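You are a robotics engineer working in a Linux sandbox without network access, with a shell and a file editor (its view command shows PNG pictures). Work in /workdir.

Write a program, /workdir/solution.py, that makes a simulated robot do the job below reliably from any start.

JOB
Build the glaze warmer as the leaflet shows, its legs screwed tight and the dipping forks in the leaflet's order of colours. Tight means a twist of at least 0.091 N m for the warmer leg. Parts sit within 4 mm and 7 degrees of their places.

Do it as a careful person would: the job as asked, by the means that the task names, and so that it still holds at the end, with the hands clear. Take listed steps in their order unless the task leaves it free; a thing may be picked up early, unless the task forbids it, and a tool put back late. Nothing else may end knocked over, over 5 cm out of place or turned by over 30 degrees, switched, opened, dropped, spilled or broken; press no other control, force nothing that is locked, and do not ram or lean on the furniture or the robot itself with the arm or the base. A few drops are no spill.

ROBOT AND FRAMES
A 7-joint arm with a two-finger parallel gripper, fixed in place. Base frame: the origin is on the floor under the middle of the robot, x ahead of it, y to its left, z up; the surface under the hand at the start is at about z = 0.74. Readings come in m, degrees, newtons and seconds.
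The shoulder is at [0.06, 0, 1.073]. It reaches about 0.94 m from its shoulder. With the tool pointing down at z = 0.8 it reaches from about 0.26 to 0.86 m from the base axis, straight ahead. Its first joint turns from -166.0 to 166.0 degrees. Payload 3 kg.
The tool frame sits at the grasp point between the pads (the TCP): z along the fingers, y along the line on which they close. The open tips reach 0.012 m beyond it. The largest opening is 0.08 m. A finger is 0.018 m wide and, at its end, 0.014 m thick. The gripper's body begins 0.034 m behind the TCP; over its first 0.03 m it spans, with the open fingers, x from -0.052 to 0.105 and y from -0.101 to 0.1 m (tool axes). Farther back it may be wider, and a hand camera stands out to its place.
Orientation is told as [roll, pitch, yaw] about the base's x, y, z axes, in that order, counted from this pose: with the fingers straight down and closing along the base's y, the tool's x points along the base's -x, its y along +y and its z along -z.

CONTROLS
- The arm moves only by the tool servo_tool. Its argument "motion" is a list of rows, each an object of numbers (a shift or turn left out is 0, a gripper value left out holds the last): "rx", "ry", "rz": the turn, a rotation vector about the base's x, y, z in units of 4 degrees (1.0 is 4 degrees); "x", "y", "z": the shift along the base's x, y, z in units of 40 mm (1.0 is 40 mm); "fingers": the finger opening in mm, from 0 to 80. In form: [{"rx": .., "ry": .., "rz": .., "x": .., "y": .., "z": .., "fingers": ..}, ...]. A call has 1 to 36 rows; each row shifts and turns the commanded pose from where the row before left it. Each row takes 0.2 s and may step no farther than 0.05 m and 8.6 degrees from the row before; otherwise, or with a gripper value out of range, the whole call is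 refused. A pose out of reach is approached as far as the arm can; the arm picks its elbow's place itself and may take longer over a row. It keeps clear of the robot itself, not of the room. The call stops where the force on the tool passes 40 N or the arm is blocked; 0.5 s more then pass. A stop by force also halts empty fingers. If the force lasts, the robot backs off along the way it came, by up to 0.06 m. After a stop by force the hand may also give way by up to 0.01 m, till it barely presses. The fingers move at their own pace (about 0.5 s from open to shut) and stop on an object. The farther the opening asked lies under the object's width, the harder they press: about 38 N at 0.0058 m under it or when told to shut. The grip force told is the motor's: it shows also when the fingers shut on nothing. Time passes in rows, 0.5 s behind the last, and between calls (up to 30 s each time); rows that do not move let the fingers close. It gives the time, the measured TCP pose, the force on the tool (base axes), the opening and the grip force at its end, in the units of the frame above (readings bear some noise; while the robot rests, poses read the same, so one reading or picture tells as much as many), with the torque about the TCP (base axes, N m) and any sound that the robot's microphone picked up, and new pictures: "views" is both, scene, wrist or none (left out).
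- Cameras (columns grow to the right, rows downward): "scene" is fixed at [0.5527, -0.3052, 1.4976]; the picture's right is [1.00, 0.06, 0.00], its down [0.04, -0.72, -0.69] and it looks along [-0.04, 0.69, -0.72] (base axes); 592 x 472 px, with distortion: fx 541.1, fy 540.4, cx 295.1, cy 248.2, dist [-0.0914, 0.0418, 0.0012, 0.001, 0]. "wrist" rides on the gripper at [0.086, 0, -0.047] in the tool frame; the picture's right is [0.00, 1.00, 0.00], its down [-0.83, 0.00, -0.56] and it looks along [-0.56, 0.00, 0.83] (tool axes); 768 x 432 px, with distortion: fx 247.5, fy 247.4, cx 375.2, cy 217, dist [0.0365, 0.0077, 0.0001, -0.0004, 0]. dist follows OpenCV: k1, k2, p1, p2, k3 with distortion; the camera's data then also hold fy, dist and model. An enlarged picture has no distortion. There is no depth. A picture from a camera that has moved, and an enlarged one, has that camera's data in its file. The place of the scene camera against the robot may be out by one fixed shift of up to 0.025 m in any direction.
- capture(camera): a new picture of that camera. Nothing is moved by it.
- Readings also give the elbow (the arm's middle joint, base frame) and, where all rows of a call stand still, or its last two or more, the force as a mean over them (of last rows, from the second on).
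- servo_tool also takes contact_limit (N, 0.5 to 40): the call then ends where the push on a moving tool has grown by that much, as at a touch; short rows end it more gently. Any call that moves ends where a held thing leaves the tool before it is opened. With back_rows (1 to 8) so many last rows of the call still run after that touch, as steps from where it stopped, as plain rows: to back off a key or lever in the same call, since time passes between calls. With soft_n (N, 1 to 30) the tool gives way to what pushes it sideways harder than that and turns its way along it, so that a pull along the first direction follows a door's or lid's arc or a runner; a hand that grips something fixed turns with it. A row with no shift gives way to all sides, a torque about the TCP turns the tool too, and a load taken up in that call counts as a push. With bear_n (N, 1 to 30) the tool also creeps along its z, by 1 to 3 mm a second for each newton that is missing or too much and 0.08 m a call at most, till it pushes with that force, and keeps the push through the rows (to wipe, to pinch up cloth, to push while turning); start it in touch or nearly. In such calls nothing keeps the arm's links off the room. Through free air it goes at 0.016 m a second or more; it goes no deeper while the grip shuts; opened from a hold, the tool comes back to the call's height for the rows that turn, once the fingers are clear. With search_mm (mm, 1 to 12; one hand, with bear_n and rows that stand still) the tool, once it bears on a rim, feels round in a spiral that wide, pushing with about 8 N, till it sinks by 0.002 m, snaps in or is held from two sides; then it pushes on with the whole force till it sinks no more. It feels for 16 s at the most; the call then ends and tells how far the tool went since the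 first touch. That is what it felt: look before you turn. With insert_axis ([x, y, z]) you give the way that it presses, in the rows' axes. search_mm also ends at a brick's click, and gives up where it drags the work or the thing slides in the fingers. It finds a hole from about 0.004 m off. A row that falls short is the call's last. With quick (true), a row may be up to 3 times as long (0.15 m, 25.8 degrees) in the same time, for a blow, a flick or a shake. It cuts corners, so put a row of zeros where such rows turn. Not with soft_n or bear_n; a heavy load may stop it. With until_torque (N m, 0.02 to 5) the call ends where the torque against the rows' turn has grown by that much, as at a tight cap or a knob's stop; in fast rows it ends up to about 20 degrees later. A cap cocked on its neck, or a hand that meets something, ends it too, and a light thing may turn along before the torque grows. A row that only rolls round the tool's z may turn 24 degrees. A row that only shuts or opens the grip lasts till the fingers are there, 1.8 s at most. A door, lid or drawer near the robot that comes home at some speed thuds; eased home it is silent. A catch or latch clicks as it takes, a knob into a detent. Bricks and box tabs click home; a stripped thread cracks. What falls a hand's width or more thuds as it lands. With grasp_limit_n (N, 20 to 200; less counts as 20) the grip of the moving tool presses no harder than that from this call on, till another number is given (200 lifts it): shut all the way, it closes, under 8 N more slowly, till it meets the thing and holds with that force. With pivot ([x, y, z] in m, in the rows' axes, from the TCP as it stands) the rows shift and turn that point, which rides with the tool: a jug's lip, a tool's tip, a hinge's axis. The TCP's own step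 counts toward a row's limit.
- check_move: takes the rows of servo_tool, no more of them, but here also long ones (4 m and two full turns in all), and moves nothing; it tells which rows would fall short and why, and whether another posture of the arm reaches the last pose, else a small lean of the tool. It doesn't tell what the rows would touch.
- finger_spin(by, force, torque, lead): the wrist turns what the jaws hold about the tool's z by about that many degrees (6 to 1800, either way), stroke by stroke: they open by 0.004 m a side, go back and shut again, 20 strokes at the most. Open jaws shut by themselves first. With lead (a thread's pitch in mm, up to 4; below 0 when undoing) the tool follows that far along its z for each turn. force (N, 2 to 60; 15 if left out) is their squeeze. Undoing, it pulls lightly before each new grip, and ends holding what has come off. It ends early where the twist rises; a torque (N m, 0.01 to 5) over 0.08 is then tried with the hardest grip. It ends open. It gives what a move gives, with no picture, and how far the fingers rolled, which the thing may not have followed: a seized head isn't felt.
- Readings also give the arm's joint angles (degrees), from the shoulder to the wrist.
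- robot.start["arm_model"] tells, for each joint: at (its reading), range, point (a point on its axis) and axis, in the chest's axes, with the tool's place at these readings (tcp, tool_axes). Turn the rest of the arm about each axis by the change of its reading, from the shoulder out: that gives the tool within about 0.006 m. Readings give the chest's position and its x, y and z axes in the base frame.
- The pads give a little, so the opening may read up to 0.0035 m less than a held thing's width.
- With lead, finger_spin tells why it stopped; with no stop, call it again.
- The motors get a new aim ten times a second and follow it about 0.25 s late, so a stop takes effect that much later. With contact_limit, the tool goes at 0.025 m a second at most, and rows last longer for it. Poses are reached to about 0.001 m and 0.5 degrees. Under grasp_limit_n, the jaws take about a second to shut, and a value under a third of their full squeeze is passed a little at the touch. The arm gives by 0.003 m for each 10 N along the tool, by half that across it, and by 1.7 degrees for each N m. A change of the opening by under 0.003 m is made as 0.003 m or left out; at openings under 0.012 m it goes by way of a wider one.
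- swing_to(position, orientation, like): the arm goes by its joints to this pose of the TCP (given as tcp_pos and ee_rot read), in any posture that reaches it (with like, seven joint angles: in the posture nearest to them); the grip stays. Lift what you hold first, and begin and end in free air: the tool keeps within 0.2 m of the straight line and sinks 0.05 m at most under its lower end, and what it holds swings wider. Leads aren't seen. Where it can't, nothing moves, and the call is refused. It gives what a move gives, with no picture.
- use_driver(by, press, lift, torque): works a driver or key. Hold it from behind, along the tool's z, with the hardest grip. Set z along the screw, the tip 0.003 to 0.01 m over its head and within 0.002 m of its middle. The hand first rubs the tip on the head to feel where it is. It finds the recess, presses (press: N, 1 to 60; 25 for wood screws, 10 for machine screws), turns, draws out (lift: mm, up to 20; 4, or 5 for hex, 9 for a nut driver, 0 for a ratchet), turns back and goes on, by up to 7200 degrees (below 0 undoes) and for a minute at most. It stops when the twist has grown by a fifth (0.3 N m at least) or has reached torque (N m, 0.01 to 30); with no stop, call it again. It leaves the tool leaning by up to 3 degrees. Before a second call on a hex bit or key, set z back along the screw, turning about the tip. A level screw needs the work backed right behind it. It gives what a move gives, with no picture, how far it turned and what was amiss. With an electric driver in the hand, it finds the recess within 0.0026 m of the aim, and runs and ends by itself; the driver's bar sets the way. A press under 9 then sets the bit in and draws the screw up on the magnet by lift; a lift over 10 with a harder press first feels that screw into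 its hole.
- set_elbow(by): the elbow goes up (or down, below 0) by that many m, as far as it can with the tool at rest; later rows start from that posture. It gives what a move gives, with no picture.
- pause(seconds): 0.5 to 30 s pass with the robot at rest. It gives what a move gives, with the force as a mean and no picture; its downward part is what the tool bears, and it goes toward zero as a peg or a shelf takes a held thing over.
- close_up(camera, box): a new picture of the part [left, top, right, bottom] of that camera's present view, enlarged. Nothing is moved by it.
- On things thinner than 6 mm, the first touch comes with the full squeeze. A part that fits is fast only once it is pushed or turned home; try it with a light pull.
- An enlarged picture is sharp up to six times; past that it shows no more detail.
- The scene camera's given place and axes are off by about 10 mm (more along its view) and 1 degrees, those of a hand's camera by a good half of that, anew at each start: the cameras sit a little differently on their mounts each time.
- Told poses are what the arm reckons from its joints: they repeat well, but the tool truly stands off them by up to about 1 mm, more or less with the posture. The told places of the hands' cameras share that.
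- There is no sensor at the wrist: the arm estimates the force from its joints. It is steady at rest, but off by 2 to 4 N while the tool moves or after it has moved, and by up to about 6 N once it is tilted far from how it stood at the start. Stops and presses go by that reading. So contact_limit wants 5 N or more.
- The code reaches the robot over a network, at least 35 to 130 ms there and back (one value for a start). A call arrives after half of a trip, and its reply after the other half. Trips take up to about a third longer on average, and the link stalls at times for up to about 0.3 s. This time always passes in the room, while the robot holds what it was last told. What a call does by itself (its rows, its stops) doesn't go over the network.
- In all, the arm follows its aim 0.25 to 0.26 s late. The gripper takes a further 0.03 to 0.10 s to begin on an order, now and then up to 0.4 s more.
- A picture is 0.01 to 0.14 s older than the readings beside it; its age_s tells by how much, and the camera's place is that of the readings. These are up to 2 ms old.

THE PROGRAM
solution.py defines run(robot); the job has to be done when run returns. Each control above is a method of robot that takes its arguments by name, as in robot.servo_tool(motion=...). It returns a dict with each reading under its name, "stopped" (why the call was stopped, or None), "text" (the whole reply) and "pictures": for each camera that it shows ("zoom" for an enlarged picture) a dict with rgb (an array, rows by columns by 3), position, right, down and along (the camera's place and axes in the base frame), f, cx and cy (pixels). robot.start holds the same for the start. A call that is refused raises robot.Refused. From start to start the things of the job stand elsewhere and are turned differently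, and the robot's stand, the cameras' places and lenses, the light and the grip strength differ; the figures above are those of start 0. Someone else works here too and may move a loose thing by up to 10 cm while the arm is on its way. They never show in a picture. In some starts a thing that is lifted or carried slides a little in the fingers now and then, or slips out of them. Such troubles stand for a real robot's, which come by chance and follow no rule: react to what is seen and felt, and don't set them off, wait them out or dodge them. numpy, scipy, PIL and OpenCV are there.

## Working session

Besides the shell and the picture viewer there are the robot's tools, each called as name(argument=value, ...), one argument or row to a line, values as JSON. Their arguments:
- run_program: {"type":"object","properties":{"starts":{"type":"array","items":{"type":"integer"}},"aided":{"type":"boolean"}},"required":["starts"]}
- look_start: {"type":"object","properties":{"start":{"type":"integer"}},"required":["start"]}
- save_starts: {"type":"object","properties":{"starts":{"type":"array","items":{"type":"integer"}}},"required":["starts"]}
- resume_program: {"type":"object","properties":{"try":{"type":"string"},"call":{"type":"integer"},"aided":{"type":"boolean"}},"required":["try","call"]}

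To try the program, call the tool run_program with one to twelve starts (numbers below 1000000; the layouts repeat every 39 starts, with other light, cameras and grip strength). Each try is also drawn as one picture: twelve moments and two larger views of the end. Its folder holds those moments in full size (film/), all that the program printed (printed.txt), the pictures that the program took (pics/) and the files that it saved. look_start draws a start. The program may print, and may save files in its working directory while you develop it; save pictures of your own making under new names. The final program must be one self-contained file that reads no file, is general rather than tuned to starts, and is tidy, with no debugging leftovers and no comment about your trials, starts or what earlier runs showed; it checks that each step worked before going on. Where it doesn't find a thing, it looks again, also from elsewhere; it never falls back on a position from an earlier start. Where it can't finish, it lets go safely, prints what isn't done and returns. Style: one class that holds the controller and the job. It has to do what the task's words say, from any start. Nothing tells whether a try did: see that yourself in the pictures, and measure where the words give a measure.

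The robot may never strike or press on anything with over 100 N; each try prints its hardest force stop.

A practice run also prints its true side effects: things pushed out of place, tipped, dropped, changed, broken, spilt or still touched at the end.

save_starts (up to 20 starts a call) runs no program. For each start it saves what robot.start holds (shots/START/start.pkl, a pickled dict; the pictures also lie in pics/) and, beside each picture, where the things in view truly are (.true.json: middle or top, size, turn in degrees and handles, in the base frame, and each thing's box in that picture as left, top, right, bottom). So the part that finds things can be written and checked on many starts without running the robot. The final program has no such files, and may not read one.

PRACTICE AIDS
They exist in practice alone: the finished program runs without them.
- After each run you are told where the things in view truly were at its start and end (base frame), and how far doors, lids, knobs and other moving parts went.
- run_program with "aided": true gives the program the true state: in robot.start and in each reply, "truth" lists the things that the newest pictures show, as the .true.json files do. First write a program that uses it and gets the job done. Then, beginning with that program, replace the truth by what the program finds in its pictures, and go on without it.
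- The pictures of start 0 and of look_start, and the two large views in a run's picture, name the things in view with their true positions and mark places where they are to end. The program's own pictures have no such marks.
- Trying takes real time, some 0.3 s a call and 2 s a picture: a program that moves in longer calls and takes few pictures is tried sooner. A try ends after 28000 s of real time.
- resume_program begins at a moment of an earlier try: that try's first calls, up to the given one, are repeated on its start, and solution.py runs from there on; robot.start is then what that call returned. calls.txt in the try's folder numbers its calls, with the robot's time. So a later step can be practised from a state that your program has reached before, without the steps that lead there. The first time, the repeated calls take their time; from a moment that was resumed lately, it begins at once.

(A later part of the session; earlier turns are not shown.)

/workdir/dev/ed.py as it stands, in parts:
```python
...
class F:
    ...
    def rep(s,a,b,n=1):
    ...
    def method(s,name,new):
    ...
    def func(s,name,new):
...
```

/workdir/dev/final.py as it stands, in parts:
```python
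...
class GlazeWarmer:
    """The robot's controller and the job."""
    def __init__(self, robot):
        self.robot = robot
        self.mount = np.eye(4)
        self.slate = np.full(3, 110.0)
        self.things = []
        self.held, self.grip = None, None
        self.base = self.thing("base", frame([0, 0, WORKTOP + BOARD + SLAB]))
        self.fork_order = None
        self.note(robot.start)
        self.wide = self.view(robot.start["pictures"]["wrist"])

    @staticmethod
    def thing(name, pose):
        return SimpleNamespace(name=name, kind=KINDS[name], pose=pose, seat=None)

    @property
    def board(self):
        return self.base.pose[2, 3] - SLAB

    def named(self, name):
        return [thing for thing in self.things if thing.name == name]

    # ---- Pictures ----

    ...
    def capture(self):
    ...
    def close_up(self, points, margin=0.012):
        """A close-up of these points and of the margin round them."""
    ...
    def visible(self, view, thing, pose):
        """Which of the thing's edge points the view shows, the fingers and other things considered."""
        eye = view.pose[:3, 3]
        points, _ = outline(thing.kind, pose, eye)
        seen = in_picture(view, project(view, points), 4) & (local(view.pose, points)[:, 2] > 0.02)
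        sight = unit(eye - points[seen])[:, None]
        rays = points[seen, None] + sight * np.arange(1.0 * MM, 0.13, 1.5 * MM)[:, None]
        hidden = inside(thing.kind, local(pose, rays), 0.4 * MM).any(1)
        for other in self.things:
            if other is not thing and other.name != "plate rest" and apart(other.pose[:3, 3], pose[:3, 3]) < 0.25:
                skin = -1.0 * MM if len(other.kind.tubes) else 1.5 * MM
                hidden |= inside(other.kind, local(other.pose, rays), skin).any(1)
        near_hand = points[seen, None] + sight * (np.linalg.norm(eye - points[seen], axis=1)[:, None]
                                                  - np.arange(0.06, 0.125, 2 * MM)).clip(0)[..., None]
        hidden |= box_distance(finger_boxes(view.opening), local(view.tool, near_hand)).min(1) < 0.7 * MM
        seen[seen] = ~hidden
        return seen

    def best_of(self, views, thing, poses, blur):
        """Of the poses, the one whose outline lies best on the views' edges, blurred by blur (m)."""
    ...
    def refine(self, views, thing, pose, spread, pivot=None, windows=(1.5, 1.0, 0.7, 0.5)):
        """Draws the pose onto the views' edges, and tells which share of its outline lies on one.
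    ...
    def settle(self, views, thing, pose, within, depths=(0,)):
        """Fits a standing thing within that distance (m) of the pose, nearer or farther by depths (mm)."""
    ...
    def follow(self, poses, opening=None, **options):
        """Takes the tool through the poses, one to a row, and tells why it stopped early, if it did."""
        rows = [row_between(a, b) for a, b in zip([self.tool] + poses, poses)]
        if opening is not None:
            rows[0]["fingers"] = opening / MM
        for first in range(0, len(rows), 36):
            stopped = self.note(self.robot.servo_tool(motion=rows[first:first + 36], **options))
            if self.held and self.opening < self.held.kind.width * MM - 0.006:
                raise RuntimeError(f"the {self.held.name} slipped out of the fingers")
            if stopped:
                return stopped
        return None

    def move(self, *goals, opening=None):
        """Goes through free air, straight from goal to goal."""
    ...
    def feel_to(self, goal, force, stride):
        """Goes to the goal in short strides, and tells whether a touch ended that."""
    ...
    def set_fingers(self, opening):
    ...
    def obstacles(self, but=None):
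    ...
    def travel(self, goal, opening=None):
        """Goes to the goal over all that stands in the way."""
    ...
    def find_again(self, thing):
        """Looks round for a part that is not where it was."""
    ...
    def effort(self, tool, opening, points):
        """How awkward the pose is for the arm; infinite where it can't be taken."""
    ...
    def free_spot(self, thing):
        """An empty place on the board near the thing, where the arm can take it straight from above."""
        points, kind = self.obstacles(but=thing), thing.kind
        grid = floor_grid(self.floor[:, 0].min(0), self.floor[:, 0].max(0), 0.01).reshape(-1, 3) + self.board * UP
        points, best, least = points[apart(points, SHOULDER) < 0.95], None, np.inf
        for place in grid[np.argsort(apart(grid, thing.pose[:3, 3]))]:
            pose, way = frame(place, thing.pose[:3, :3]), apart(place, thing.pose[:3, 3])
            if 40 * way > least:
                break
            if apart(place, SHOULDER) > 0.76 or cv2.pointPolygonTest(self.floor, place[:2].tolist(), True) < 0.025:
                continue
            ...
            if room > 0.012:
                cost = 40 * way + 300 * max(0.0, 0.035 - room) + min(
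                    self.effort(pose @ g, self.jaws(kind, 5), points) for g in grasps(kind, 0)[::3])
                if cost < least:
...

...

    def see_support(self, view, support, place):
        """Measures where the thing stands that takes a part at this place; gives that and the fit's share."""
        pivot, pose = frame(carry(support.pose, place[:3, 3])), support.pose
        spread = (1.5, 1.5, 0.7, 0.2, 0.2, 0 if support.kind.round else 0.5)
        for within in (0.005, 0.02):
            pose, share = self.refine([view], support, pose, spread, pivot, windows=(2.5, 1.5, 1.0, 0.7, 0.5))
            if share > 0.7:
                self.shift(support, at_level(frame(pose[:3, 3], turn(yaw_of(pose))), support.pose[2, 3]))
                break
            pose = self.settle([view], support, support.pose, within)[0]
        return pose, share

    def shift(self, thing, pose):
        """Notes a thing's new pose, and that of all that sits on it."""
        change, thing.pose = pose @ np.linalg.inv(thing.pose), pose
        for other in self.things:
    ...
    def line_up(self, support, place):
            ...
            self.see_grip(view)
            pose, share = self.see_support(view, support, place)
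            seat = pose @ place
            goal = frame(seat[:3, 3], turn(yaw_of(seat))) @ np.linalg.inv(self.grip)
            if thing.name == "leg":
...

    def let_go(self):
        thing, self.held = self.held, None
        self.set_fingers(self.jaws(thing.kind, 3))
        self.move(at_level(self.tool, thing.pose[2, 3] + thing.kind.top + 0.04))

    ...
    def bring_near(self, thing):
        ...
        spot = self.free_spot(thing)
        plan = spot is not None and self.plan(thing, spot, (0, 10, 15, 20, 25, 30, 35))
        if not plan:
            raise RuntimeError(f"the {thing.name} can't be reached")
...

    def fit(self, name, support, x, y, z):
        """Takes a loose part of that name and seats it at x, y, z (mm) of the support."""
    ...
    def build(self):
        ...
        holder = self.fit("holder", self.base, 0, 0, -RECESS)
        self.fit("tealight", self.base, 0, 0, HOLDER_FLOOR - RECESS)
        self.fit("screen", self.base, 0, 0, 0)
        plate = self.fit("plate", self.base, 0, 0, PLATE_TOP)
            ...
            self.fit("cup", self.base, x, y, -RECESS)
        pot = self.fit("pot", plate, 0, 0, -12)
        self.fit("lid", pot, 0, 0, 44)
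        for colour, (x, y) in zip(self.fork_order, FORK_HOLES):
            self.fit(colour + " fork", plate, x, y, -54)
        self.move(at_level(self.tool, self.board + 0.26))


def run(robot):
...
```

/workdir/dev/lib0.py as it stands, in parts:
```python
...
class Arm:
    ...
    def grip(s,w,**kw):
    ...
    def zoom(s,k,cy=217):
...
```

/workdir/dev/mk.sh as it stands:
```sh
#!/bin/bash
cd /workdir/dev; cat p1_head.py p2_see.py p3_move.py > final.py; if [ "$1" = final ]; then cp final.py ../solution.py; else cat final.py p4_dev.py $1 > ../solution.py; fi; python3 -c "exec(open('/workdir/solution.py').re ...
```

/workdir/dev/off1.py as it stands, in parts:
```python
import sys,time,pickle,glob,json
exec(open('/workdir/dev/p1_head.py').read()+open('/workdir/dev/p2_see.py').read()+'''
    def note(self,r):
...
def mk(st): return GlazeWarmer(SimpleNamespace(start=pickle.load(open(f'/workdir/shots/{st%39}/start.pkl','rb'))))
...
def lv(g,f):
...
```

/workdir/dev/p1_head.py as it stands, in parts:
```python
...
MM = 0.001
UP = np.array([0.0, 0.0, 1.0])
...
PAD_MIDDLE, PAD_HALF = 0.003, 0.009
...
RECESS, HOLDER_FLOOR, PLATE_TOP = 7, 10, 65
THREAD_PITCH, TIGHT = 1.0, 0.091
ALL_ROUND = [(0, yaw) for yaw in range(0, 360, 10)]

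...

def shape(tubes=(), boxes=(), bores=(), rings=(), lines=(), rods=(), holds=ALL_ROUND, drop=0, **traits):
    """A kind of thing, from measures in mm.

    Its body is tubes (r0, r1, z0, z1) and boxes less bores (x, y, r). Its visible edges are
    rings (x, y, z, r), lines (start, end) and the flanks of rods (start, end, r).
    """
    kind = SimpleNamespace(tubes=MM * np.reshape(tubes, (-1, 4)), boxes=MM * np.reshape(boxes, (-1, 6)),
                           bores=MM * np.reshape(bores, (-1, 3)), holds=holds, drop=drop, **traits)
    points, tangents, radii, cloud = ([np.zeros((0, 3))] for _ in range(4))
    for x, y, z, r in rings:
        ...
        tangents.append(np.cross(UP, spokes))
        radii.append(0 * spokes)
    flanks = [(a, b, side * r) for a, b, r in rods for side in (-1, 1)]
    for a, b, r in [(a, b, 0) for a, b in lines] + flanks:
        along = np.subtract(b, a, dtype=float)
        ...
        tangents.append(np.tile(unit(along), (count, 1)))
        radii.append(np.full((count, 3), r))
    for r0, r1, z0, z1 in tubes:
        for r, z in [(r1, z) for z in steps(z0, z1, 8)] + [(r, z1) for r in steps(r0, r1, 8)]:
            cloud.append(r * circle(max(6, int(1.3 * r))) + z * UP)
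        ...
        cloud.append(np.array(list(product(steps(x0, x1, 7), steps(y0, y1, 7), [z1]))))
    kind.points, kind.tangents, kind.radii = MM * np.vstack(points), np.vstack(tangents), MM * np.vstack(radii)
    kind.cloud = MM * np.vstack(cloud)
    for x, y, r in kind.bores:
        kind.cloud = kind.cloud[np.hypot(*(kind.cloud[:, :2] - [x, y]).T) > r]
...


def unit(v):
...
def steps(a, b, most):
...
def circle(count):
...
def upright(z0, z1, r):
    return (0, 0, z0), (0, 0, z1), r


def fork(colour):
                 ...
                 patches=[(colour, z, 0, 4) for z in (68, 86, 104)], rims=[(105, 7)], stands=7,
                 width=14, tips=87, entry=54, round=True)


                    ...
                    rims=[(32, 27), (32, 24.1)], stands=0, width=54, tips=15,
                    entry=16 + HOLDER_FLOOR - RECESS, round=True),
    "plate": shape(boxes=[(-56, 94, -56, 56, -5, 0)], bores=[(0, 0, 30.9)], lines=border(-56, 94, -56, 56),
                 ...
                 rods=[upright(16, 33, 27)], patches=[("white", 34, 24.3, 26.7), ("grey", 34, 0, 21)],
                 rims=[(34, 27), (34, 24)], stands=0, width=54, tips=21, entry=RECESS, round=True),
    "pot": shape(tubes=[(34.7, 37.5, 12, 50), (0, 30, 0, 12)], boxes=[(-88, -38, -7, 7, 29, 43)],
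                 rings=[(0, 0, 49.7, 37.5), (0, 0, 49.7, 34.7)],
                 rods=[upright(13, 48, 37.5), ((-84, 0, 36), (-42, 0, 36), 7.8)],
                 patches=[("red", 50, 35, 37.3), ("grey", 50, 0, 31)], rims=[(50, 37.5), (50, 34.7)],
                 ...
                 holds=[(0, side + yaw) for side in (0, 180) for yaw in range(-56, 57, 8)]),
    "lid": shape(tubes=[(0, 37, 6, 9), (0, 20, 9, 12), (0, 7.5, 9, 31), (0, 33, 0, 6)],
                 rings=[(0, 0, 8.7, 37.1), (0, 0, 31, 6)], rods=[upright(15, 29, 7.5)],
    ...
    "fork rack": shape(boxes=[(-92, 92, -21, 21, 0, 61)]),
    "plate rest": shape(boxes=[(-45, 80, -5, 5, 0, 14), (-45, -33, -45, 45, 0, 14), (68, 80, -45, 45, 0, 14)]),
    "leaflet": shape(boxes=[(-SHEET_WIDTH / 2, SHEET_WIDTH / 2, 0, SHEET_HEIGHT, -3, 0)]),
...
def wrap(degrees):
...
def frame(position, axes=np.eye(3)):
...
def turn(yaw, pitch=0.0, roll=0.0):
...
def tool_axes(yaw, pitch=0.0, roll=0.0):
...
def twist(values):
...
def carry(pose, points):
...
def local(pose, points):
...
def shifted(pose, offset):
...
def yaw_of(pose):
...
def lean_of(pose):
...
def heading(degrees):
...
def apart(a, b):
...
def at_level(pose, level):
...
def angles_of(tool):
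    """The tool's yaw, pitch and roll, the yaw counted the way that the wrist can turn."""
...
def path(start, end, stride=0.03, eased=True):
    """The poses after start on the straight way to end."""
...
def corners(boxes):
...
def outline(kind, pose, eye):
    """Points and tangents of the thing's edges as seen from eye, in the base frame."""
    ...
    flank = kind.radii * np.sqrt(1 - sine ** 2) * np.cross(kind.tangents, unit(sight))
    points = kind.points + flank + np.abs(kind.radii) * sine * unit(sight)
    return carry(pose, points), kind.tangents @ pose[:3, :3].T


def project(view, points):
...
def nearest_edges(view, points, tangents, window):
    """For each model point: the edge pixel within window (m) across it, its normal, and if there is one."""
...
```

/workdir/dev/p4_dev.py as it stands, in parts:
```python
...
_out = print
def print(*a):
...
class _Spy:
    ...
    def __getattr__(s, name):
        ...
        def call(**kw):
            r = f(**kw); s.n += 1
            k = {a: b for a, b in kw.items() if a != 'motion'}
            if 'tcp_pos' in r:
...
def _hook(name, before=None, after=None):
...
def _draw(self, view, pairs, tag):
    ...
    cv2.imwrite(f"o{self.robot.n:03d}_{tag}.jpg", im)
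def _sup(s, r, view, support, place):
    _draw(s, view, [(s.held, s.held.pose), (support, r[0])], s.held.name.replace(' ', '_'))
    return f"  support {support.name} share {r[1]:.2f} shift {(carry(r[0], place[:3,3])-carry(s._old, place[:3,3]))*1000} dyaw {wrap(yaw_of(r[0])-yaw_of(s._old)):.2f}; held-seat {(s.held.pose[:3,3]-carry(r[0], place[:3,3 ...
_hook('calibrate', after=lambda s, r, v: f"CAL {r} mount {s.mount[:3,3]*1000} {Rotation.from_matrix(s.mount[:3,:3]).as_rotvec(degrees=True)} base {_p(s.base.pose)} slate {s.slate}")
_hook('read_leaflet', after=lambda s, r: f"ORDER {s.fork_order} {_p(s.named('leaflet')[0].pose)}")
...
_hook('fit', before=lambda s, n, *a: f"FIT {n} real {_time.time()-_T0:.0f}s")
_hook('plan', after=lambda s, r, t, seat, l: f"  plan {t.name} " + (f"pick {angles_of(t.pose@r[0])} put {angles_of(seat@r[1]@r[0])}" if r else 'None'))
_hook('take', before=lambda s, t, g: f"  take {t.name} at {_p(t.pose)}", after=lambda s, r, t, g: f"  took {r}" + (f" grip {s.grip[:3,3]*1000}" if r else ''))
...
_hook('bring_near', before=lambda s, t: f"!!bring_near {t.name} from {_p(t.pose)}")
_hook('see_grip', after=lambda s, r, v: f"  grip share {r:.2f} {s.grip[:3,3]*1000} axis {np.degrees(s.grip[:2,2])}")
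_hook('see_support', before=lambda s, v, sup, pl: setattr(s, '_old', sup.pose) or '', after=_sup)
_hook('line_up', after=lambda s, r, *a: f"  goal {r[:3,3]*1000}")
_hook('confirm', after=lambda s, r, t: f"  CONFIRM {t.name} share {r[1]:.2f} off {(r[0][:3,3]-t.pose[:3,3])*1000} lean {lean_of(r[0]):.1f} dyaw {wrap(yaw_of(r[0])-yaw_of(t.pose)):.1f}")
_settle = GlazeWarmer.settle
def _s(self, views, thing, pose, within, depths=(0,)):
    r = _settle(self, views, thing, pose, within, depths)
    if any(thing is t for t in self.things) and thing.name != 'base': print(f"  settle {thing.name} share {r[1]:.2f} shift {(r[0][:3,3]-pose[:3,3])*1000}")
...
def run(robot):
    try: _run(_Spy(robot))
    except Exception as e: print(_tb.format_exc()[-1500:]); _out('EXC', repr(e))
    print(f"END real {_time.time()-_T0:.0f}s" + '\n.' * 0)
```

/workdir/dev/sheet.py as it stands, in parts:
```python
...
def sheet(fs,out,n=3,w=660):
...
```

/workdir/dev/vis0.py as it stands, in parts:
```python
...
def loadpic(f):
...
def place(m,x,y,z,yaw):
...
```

View /workdir/dev/t.png

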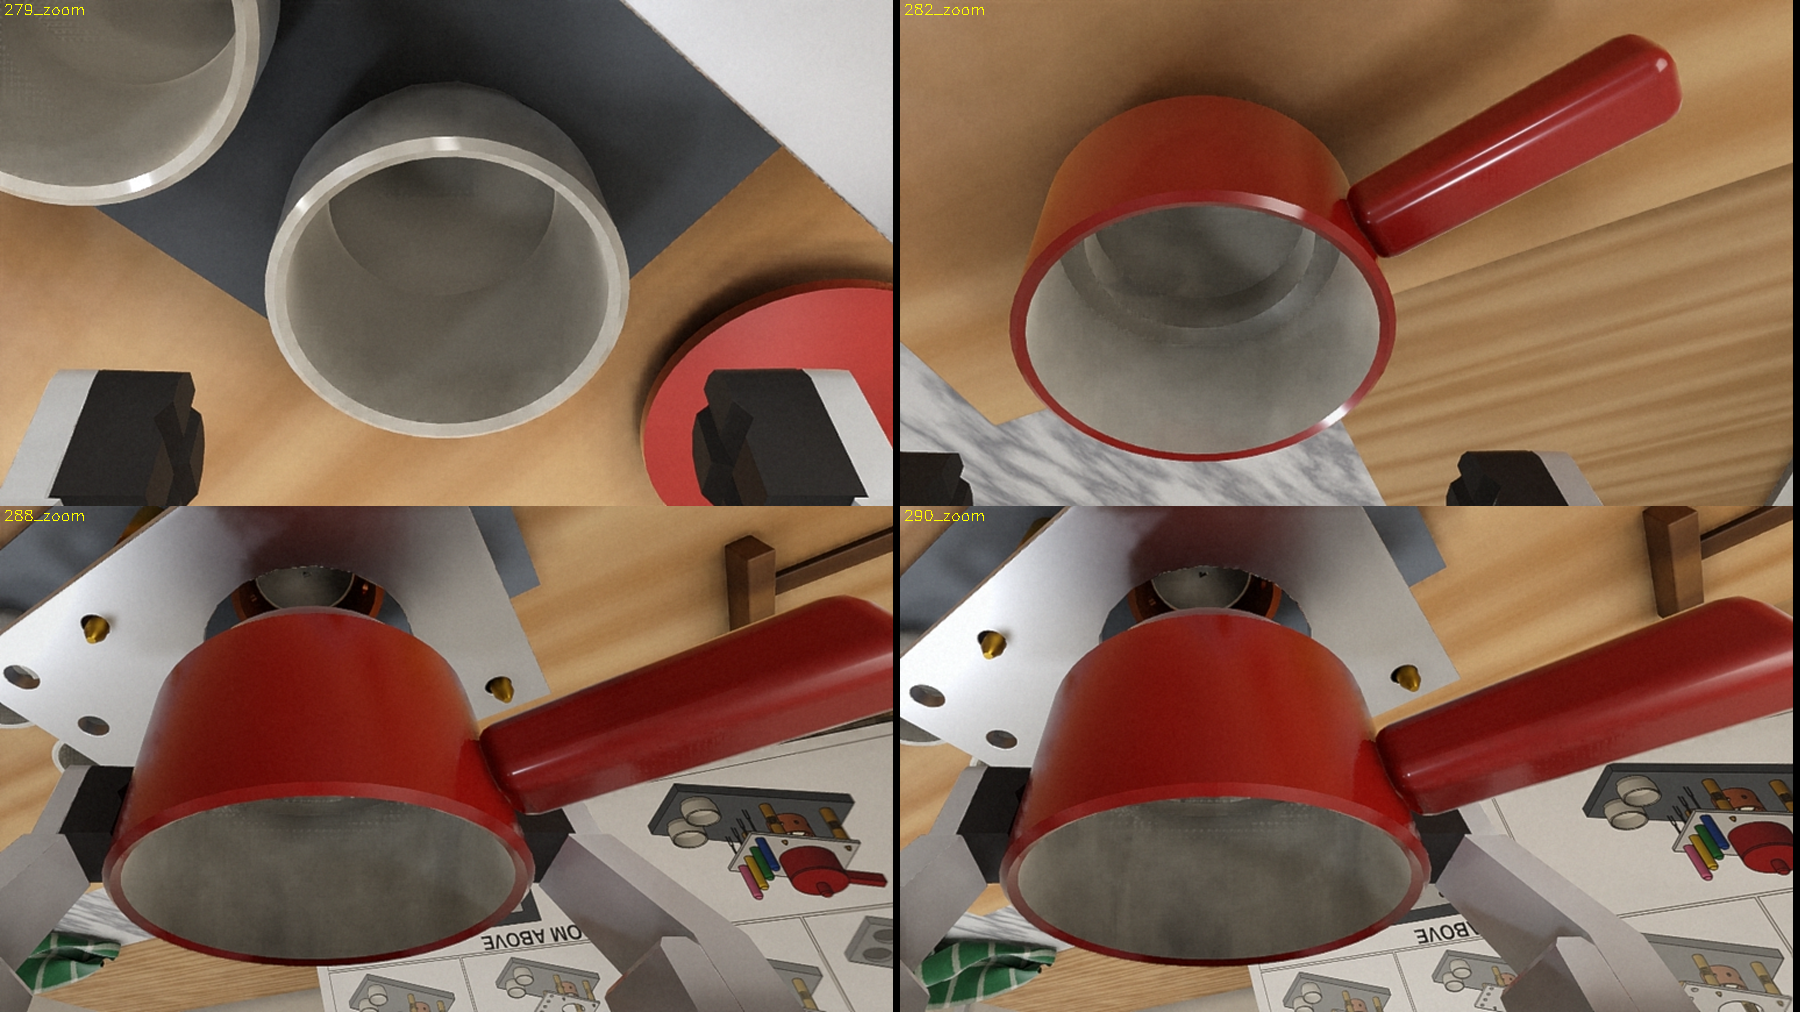

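```bash
cd /workdir/dev; python3 - <<'E'
from ed import F
with F('p1_head.py') as f:
    f.rep('''    rings (x, y, z, r), lines (start, end) and the flanks of rods (start, end, r).
''','''    rings (x, y, z, r), lines (start, end) and the flanks of rods (start, end, r, core), whose
    section is a core box of those half sizes, rounded by r.
''')
    f.rep("points, tangents, radii, cloud = ([np.zeros((0, 3))] for _ in range(4))","points, tangents, radii, cores, cloud = ([np.zeros((0, 3))] for _ in range(5))")
    f.rep("        radii.append(0 * spokes)\n","        radii.append(0 * spokes)\n        cores.append(0 * spokes)\n")
    f.rep("flanks = [(a, b, side * r) for a, b, r in rods for side in (-1, 1)]\n    for a, b, r in [(a, b, 0) for a, b in lines] + flanks:","flanks = [(a, b, side * r, core) for a, b, r, core in rods for side in (-1, 1)]\n    for a, b, r, core in [(a, b, 0, 0) for a, b in lines] + flanks:")
    f.rep("        radii.append(np.full((count, 3), r))\n","        radii.append(np.full((count, 3), r))\n        cores.append(np.full((count, 3), core))\n")
    f.rep("""    kind.points, kind.tangents, kind.radii = MM * np.vstack(points), np.vstack(tangents), MM * np.vstack(radii)
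    kind.cloud = MM * np.vstack(cloud)
""","""    kind.points, kind.radii, kind.cores, kind.cloud = (MM * np.vstack(a) for a in (points, radii, cores, cloud))
    kind.tangents = np.vstack(tangents)
""")
    f.rep("return (0, 0, z0), (0, 0, z1), r\n","return (0, 0, z0), (0, 0, z1), r, 0\n")
    f.rep("((-84, 0, 36), (-42, 0, 36), 7.8)","((-84, 0, 36), (-42, 0, 36), 3, (0, 4, 4))")
    f.rep("points = kind.points + flank + np.abs(kind.radii) * sine * unit(sight)","points = kind.points + flank + np.abs(kind.radii) * sine * unit(sight) + kind.cores * np.sign(flank)")
E
cat > m7.py <<'E'
from off1 import *
g=mk(0); g.mount=twist(np.r_[MM*np.array([-3.73,5.35,-2.81]),np.radians([-.21,-.32,.05])])
def mkpot(q):
    zo,zi,ri,hz0,hz1,hy,hh,r,zb=q
    return shape(tubes=[(34.7,37.3,15,49.3),(0,30,0,14)],boxes=[(-86,-38,-4,4,(hz0+hz1)/2-4,(hz0+hz1)/2+4)],rings=[(0,0,zo,37.5),(0,0,zi,ri),(0,0,zb,37.5)],
      rods=[upright(16,48,37.5),((-82,0,hz1),(-43,0,hz0),r,(0,hy-r,hh-r))],round=False)
fs=sorted(glob.glob('/workdir/runs/008_start0/pics/*zoom.png'))
cand=[lv(g,f) for f in fs[8:]]
P0=frame([.8159-.0007,.2144-.001,.7495],turn(-35))
V=[v for v in cand if np.abs(project(v,P0[:3,3]+[0,0,.03])-[384,216]).max()<100]+[lv(g,'/workdir/runs/015_start0/pics/282_zoom.png')]
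for v in V: v.opening=.08
n0=len(V); poses=[P0]*n0
v=lv(g,'/workdir/runs/015_start0/pics/290_zoom.png'); v.opening=.075; V.append(v); poses.append(frame([.4585,.3495,.8455],turn(-48)))
v=lv(g,'/workdir/runs/015_start0/pics/295_zoom.png'); v.opening=.08; V.append(v); poses.append(frame([.4585,.3500,.8165],turn(-48)))
q=np.array([49,50,34.7,36,36,7,7,3,14.]); t=g.thing('pot',P0); print(n0)
for i,v in enumerate(V):
    t.kind=mkpot(q); p=g.best_of([v],t,[shifted(poses[i],MM*np.array([x,y,z])) for x in steps(-4,4,.7) for y in steps(-4,4,.7) for z in (-2,0,2)],.0005)
    poses[i],s=g.refine([v],t,p,(2,2,2,0,0,0)); print(s,poses[i][:3,3]*1000)
for w in (2.5,2,1.5,1,.7,.5):
    t.kind=mkpot(q); M=[]
    for v,p in zip(V,poses):
        idx=np.flatnonzero(g.visible(v,t,p)); pts,tan=(a[idx] for a in outline(t.kind,p,v.pose[:3,3])); e,a,f=nearest_edges(v,pts,tan,w*MM); M.append((idx[f],e[f],a[f]))
    def ps(x): return [shifted(p,x[9+3*i:12+3*i]*MM)@frame([0,0,0],turn(x[-1]*(i>=n0))) for i,p in enumerate(poses)]
    def res(x):
        k=mkpot(x[:9]); o=[]
        if len(k.points)!=len(t.kind.points): raise Exception
        for v,p,(idx,e,a) in zip(V,ps(x),M): o.append(np.sum((project(v,outline(k,p,v.pose[:3,3])[0][idx])-e)*a,1))
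        return np.concatenate(o+[[(x[1]-50)*30,(x[7]-3)*.3],.1*x[9:]])
    f=least_squares(res,np.r_[q,np.zeros(3*len(V)+1)],loss='soft_l1',f_scale=.7); q=f.x[:9]; poses=ps(f.x)
print(q,np.median(np.abs(f.fun)),[p[:3,3]*1000 for p in poses],yaw_of(poses[-1]))
from sheet import sheet
ims=[]; t.kind=mkpot(q)
for v,p in zip(V,poses):
    im=v.rgb[...,::-1].copy()
    for u in project(v,outline(t.kind,p,v.pose[:3,3])[0][g.visible(v,t,p)]): cv2.circle(im,(int(u[0]*16),int(u[1]*16)),16,(0,255,0),-1,cv2.LINE_AA,4)
    ims.append(im)
sheet(ims,'t.png',3,640)
E
python3 m7.py
```

```text
3
0.7832512315270936 [815.77 212.78 745.62]
0.7079207920792079 [817.78 213.16 747.21]
0.696969696969697 [816.01 213.16 748.2 ]
0.6834862385321101 [459.06 349.38 845.56]
0.7114427860696517 [459.03 348.94 815.91]
[50.01 50.   34.51 38.1  38.03  7.52  7.47  6.93 13.15] 0.37459797938290884 [array([815.76, 212.76, 744.99]), array([817.94, 213.08, 747.06]), array([816.09, 213.17, 747.43]), array([459.19, 349.34, 845.68]), array([459.09, 348.93, 815.18])] -48.022970876806575
```

View /workdir/dev/t.png

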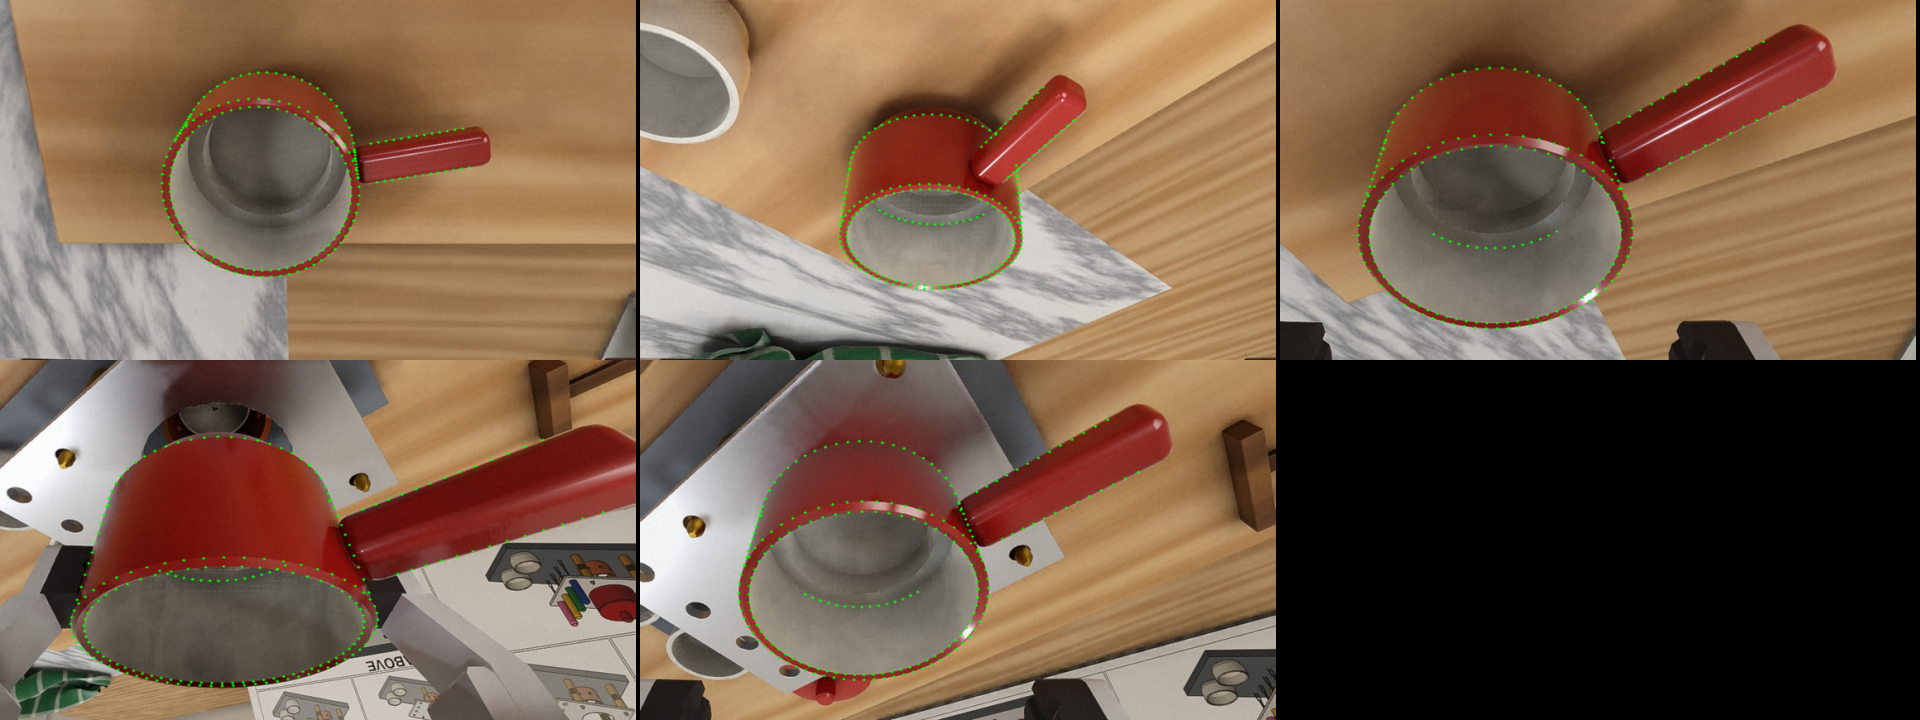

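```bash
cd /workdir/dev; python3 - <<'E'
s=open('m7.py').read()
s=s.replace("zo,zi,ri,hz0,hz1,hy,hh,r,zb=q","zo,ro,ri,hz0,hz1,hy,hh,r,zb=q; zi=50")
s=s.replace("(0,30,0,14)]","(0,30,0,14),(0,36.5,15,17)]").replace("37.3,15,49.3","36.7,15,49.3").replace("(0,0,zo,37.5)","(0,0,zo,ro)").replace("(0,0,zb,37.5)","(0,0,zb,ro)").replace("upright(16,48,37.5)","upright(16,48,ro)")
s=s.replace("q=np.array([49,50,34.7","q=np.array([49,37.2,34.4")
s=s.replace("[(x[1]-50)*30,(x[7]-3)*.3]","[(x[7]-3)*.3]+[(ps(x)[i][2,3]*1000-z)*10 for i,z in ((0,749.3),(1,749.3),(2,749.3),(4,816.3))]").replace("rings=[(0,0,zo,ro)","rings=[(0,0,zo,ro)")
open('m7.py','w').write(s)
E
python3 m7.py | tail -1
```

```text
[49.7  36.82 33.89 37.95 37.94  6.43  5.85  2.49 13.86] 0.33679730962336757 [array([814.07, 211.69, 749.22]), array([814.44, 213.29, 749.7 ]), array([814.53, 212.61, 749.18]), array([455.86, 349.52, 847.5 ]), array([457.49, 348.7 , 816.91])] -47.99636151888159
```

```bash
cd /workdir/dev; python3 - <<'E'
from ed import F
import re
with F('p1_head.py') as f:
    a=f.s.index('    "pot": shape('); b=f.s.index('    "lid": shape(')
    f.s=f.s[:a]+'''    "pot": shape(tubes=[(34, 36.9, 14, 50), (0, 36.9, 14, 17), (0, 30, 0, 14)], boxes=[(-88, -38, -5, 5, 33, 43)],
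                 rings=[(0, 0, 49.7, 36.9), (0, 0, 50, 34), (0, 0, 14, 36.9)],
                 rods=[upright(16, 48, 36.9), ((-83, 0, 38), (-43, 0, 38), 2.5, (0, 3.9, 3.4))],
                 patches=[("red", 50, 34.3, 36.7), ("grey", 50, 0, 31)], rims=[(50, 36.9), (50, 34)],
                 stands=0, width=75, tips=28, entry=14, round=False, walls=range(-135, 136, 15),
                 holds=[(0, side + yaw) for side in (0, 180) for yaw in range(-56, 57, 8)]),
'''+f.s[b:]
    f.rep('holds=ALL_ROUND, drop=0, **traits):','**traits):')
    f.rep('''    kind = SimpleNamespace(tubes=MM''','''    traits = {"holds": [(0, yaw) for yaw in ALL_ROUND], "walls": (), "drop": 0, **traits}
    kind = SimpleNamespace(tubes=MM''')
    f.rep('holds=holds, drop=drop, **traits','**traits')
    f.rep('ALL_ROUND = [(0, yaw) for yaw in range(0, 360, 10)]','ALL_ROUND = range(0, 360, 10)')
    f.rep('width=54, tips=21, entry=RECESS, round=True','width=54, tips=21, entry=RECESS, round=True,\n                 walls=ALL_ROUND')
    f.rep('entry=16 + HOLDER_FLOOR - RECESS, round=True','entry=16 + HOLDER_FLOOR - RECESS, round=True, walls=ALL_ROUND')
    f.rep('width=14, tips=87, entry=54','width=14, tips=87, entry=55')
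    f.rep('[(-45, 80, -5, 5, 0, 14), (-45, -33, -45, 45, 0, 14), (68, 80, -45, 45, 0, 14)]','[(-45, 80, -5, 5, 0, 14), (-45, -33, -45, 45, 0, 14), (58, 80, -45, 45, 0, 14)]')
    f.func('grasps','''
def hold(reach, width, shut=None):
    """A way to hold a thing: the tool's pose in its frame before and after the fingers shut."""
    return SimpleNamespace(reach=reach, shut=reach if shut is None else shut, width=width)


def pads_at(point, axes):
    return frame(point, axes) @ frame(-PAD_MIDDLE * UP)


def grasps(kind, pitch):
    """The holds across the thing with this lean of the tool."""
    lean = np.radians(abs(pitch))
    height = kind.tips * MM + PAD_HALF * (np.cos(lean) + np.sin(lean))
    return [hold(pads_at([0, y * MM, height], tool_axes(yaw, pitch)), kind.width * MM) for y, yaw in kind.holds]


def pinches(kind, roll):
    """The holds on a vessel's wall with this lean of the tool; the vessel tips to meet the pads."""
    found = []
    for angle, side in product(kind.walls if roll >= 0 else (), (-1, 1)):
        inner, outer, _, top = kind.tubes[0]
        point, yaw = (inner + outer) / 2 * heading(angle) + (top - PAD_HALF) * UP, angle + 90 * side
        found.append(hold(pads_at(point, tool_axes(yaw, 0, side * roll)), outer - inner, pads_at(point, tool_axes(yaw))))
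    return found


def jaws(held, spare):
    """The opening that leaves spare (mm) on each side of the hold."""
    skew = np.linalg.norm(held.reach[:3, 2] - held.shut[:3, 2])
    return min(0.08, max(0.014, held.width + 2 * spare * MM + 2 * PAD_HALF * skew))
''')
with F('p2_see.py') as f:
    f.rep("self.held, self.grip = None, None","self.held, self.hold, self.grip = None, None, None")
    f.rep("""        sight = unit(eye - points[seen])[:, None]
        rays = points[seen, None] + sight * np.arange(1.0 * MM, 0.13, 1.5 * MM)[:, None]
""","""        sight, length = unit(eye - points[seen])[:, None], np.linalg.norm(eye - points[seen], axis=1)[:, None]
        rays = points[seen, None] + sight * np.minimum(length, np.arange(MM, 0.22, 1.5 * MM))[..., None]
""")
    f.rep("""        near_hand = points[seen, None] + sight * (np.linalg.norm(eye - points[seen], axis=1)[:, None]
                                                  - np.arange(0.06, 0.125, 2 * MM)).clip(0)[..., None]
""","""        near_hand = points[seen, None] + sight * (length - np.arange(0.06, 0.125, 2 * MM)).clip(0)[..., None]
""")
    f.rep("""            if other is not thing and other.name != "plate rest" and apart(other.pose[:3, 3], pose[:3, 3]) < 0.25:
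""","""            if other is not thing and other.name != "plate rest" and in_the_way(other):
""")
    f.rep("""        eye = view.pose[:3, 3]
        points, _ = outline(thing.kind, pose, eye)
""","""        def in_the_way(other):
            ends = local(other.pose, corners(np.column_stack([rays.min((0, 1)), rays.max((0, 1))]).reshape(1, 6)))
            return np.any(np.all((other.kind.bounds[:, 0::2] < ends.max(0)) & (other.kind.bounds[:, 1::2] > ends.min(0)), 1))

        eye = view.pose[:3, 3]
        points, _ = outline(thing.kind, pose, eye)
""")
    f.rep("""        sight, length = unit""","""        if not seen.any():
            return seen
        sight, length = unit""")
with F('p3_move.py') as f:
    f.rep("self.opening < self.held.kind.width * MM - 0.006:","self.opening < max(MM, self.hold.width - 0.006):")
    f.rep('''    @staticmethod
    def jaws(kind, spare):
        return min(0.08, (kind.width + 2 * spare) * MM)

''','')
    f.method('plan','''
    def plan(self, thing, seat, leans, ways=grasps):
        """The hold and the seat's turn that suit both taking the thing and setting it there; or None."""
        points, best, least = self.obstacles(but=thing), None, np.inf
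        for lean in sorted({side * lean for lean in leans for side in (-1, 1)}, key=abs):
            if 0.6 * abs(lean) >= least:
                break
            holds = ways(thing.kind, lean)
            taking = np.array([self.effort(thing.pose @ h.reach, jaws(h, 5), points) for h in holds])
            if np.isinf(taking).all():
                continue
            setting = np.array([self.effort(seat @ h.shut, jaws(h, 3), points) for h in holds])
            if thing.kind.round:
                a = taking.argmin()
                alike = [abs(h.shut[2, 1] - holds[a].shut[2, 1]) < 1e-6 and np.allclose(
                    np.linalg.inv(h.shut)[:3, 3], np.linalg.inv(holds[a].shut)[:3, 3]) for h in holds]
                b = np.where(alike, setting, np.inf).argmin()
            else:
                a = b = (taking + setting).argmin()
            if taking[a] + setting[b] + 0.6 * abs(lean) < least:
                least = taking[a] + setting[b] + 0.6 * abs(lean)
                best = holds[a], holds[b].shut @ np.linalg.inv(holds[a].shut)
        return best
''')
    f.rep("""                alike = [abs(h.shut[2, 1] - holds[a].shut[2, 1]) < 1e-6 and np.allclose(
                    np.linalg.inv(h.shut)[:3, 3], np.linalg.inv(holds[a].shut)[:3, 3]) for h in holds]
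""","""                alike = [np.allclose(local(h.shut, 0 * UP), local(holds[a].shut, 0 * UP)) for h in holds]
""")
    f.rep("self.effort(pose @ g, self.jaws(kind, 5), points) for g in grasps(kind, 0)[::3])","self.effort(pose @ h.reach, jaws(h, 5), points) for h in grasps(kind, 0)[::3])")
    f.method('take','''
    def take(self, thing, held):
        """Grips the thing and lifts it a little; False if it had to be looked for first."""
        kind = thing.kind
        for _ in range(4):
            self.travel(at_level(thing.pose @ held.reach, thing.pose[2, 3] + kind.top + 0.04), jaws(held, 5))
            view = self.close_up(carry(thing.pose, kind.cloud))
            pose, share = self.settle([view], thing, thing.pose, 0.008)
            if share < 0.6:
                self.find_again(thing)
                return False
            off, thing.pose = np.abs(carry(pose, kind.points) - carry(thing.pose, kind.points)).max(), pose
            if off < 0.004:
                break
        tool = thing.pose @ held.reach
        self.move(at_level(tool, thing.pose[2, 3] + kind.top + 0.022))
        if self.feel_to(tool, 8, 0.004):
            raise RuntimeError(f"the fingers met something on their way to the {thing.name}")
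        self.set_fingers(0)
        if not max(MM, held.width - 0.004) < self.opening < held.width + 0.004:
            raise RuntimeError(f"the fingers missed the {thing.name}")
        self.held, self.hold, self.grip = thing, held, np.linalg.inv(held.shut)
        self.grip[[0, 2], 3] += local(self.tool, tool[:3, 3])[[0, 2]]
        self.follow(path(self.tool, shifted(self.tool, 0.012 * UP), 0.004))
        return True
''')
    f.method('see_support','''
    def see_support(self, view, support, place):
        """Measures where the thing stands that takes a part at this place, if the view shows enough of it."""
        if self.visible(view, support, support.pose).sum() < 30:
            return support.pose
        pivot, pose = frame(carry(support.pose, place[:3, 3])), support.pose
        spread = (1.5, 1.5, 0.7, 0.2, 0.2, 0 if support.kind.round else 0.5)
        for _ in range(2):
            pose, share = self.refine([view], support, pose, spread, pivot, windows=(2.5, 1.5, 1.0, 0.7, 0.5))
            if share > 0.7:
                self.shift(support, at_level(frame(pose[:3, 3], turn(yaw_of(pose))), support.pose[2, 3]))
                return pose
            pose = self.settle([view], support, support.pose, 0.005)[0]
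        raise RuntimeError(f"the {support.name} is not where it was")
''')
    f.rep("""            pose, share = self.see_support(view, support, place)
            seat = pose @ place
""","""            seat = self.see_support(view, support, place) @ place
""")
    f.rep("""        thing, self.held = self.held, None
        self.set_fingers(self.jaws(thing.kind, 3))""","""        thing, self.held = self.held, None
        self.set_fingers(jaws(self.hold, 3))""")
    f.rep("""        plan = spot is not None and self.plan(thing, spot, (0, 10, 15, 20, 25, 30, 35))
""","""        plan = spot is not None and (self.plan(thing, spot, (0, 10, 15, 20, 25, 30))
                                     or self.plan(thing, spot, (0, 5, 10, 15, 20, 25, 30), pinches))
""")
    f.rep('self.fit("tealight", self.base, 0, 0, HOLDER_FLOOR - RECESS)','self.fit("tealight", holder, 0, 0, HOLDER_FLOOR)')
    f.rep('self.fit("screen", self.base, 0, 0, 0)','self.fit("screen", holder, 0, 0, RECESS)')
    f.rep('plate, 0, 0, -12)','plate, 0, 0, -14)')
    f.rep('x, y, -54)','x, y, -55)')
with F('p4_dev.py') as f:
    a=f.s.index('def _sup('); b=f.s.index("_hook('calibrate'")
    f.s=f.s[:a]+'''_SN = []
def _snap(s, tag, thing):
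    ix = lambda t: next((i for i, o in enumerate(s.things) if o is t), None)
    _SN.append(dict(tag=tag, call=s.robot.n, pic=s.robot.pics, mount=s.mount, slate=s.slate, tool=s.tool, opening=s.opening, thing=ix(thing), held=ix(s.held), grip=s.grip, hold=s.hold,
                    things=[(t.name, t.pose.copy(), t.seat and (ix(t.seat[0]), t.seat[1])) for t in s.things], floor=getattr(s, 'floor', None)))
    _pickle.dump(_SN, open('snaps.pkl', 'wb'))
def _sup(s, r, view, support, place):
    _draw(s, view, [(s.held, s.held.pose), (support, r)], s.held.name.replace(' ', '_'))
    return f"  support {support.name} n {s.visible(view, support, r).sum()} share {s.refine([view], support, r, (.1,.1,.1,0,0,0), windows=(.5,))[1]:.2f} shift {(carry(r, place[:3,3])-carry(s._old, place[:3,3]))*1000} dyaw {wrap(yaw_of(r)-yaw_of(s._old)):.2f}; held-seat {(s.held.pose[:3,3]-carry(r, place[:3,3]))*1000} lean {lean_of(s.held.pose):.2f}"
'''+f.s[b:]
    f.rep("s.n = 0\n","s.n = 0; s.pics = 0\n")
    f.rep("s.n += 1\n","s.n += 1; s.pics += name in ('capture', 'close_up')\n")
    f.rep("""after=lambda s, r, t, seat, l: f"  plan {t.name} " + (f"pick {angles_of(t.pose@r[0])} put {angles_of(seat@r[1]@r[0])}" if r else 'None'))""","""after=lambda s, r, t, seat, *l: f"  plan {t.name} " + (f"pick {angles_of(t.pose@r[0].reach)} put {angles_of(seat@r[1]@r[0].shut)} w {r[0].width}" if r else 'None'))""")
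    f.rep("_hook('see_grip', after","_hook('see_grip', before=lambda s, v: _snap(s, 'grip', s.held), after")
    f.rep("_hook('confirm', after","_hook('confirm', before=lambda s, t: _snap(s, 'confirm', t), after")
    f.rep("    r = _settle(self","    if any(thing is t for t in self.things) and thing.name != 'base': _snap(self, 'settle', thing)\n    r = _settle(self")
    f.rep("""_out('EXC', repr(e))
""","""_out('EXC', repr(e)); robot.capture(camera='wrist'); robot.capture(camera='scene')
""")
E
cat > snap.py <<'E'
import sys,pickle,glob,time
exec(open('/workdir/dev/final.py').read())
from vis0 import loadpic
from sheet import sheet
from truth import truth
np.set_printoptions(suppress=True,precision=2,linewidth=200)
def snaps(run): return pickle.load(open(f'/workdir/runs/{run}/snaps.pkl','rb'))
def pics(run): return sorted(glob.glob(f'/workdir/runs/{run}/pics/*.png'),key=lambda f:int(f.split('/')[-1].split('_')[0]))[2:]
def load(run,s):
    st=int(run.split('start')[1]); g=GlazeWarmer(SimpleNamespace(start=pickle.load(open(f'/workdir/shots/{st%39}/start.pkl','rb'))))
    g.mount,g.slate,g.tool,g.opening,g.grip,g.hold,g.floor=(s[k] for k in('mount','slate','tool','opening','grip','hold','floor'))
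    g.things=[g.thing(n,p) for n,p,_ in s['things']]
    for t,(_,_,seat) in zip(g.things,s['things']): t.seat=seat and (g.things[seat[0]],seat[1])
    g.base=g.things[0]; g.held=None if s['held'] is None else g.things[s['held']]
    return g,g.view(loadpic(pics(run)[s['pic']-1])),(None if s['thing'] is None else g.things[s['thing']])
def drawn(g,v,pairs,every=False):
    im=v.rgb[...,::-1].copy()
    for t,p in pairs:
        P=outline(t.kind,p,v.pose[:3,3])[0]
        for u in project(v,P if every else P[g.visible(v,t,p)]): cv2.circle(im,(int(u[0]*16),int(u[1]*16)),16,(0,255,0),-1,cv2.LINE_AA,4)
    return im
E
./mk.sh; df -h /workdir | tail -1; du -sh ../runs/015_start0
```

```text
1213 ../solution.py
/dev/vda        252G  1.9G   80G   3% /
41M	../runs/015_start0
```

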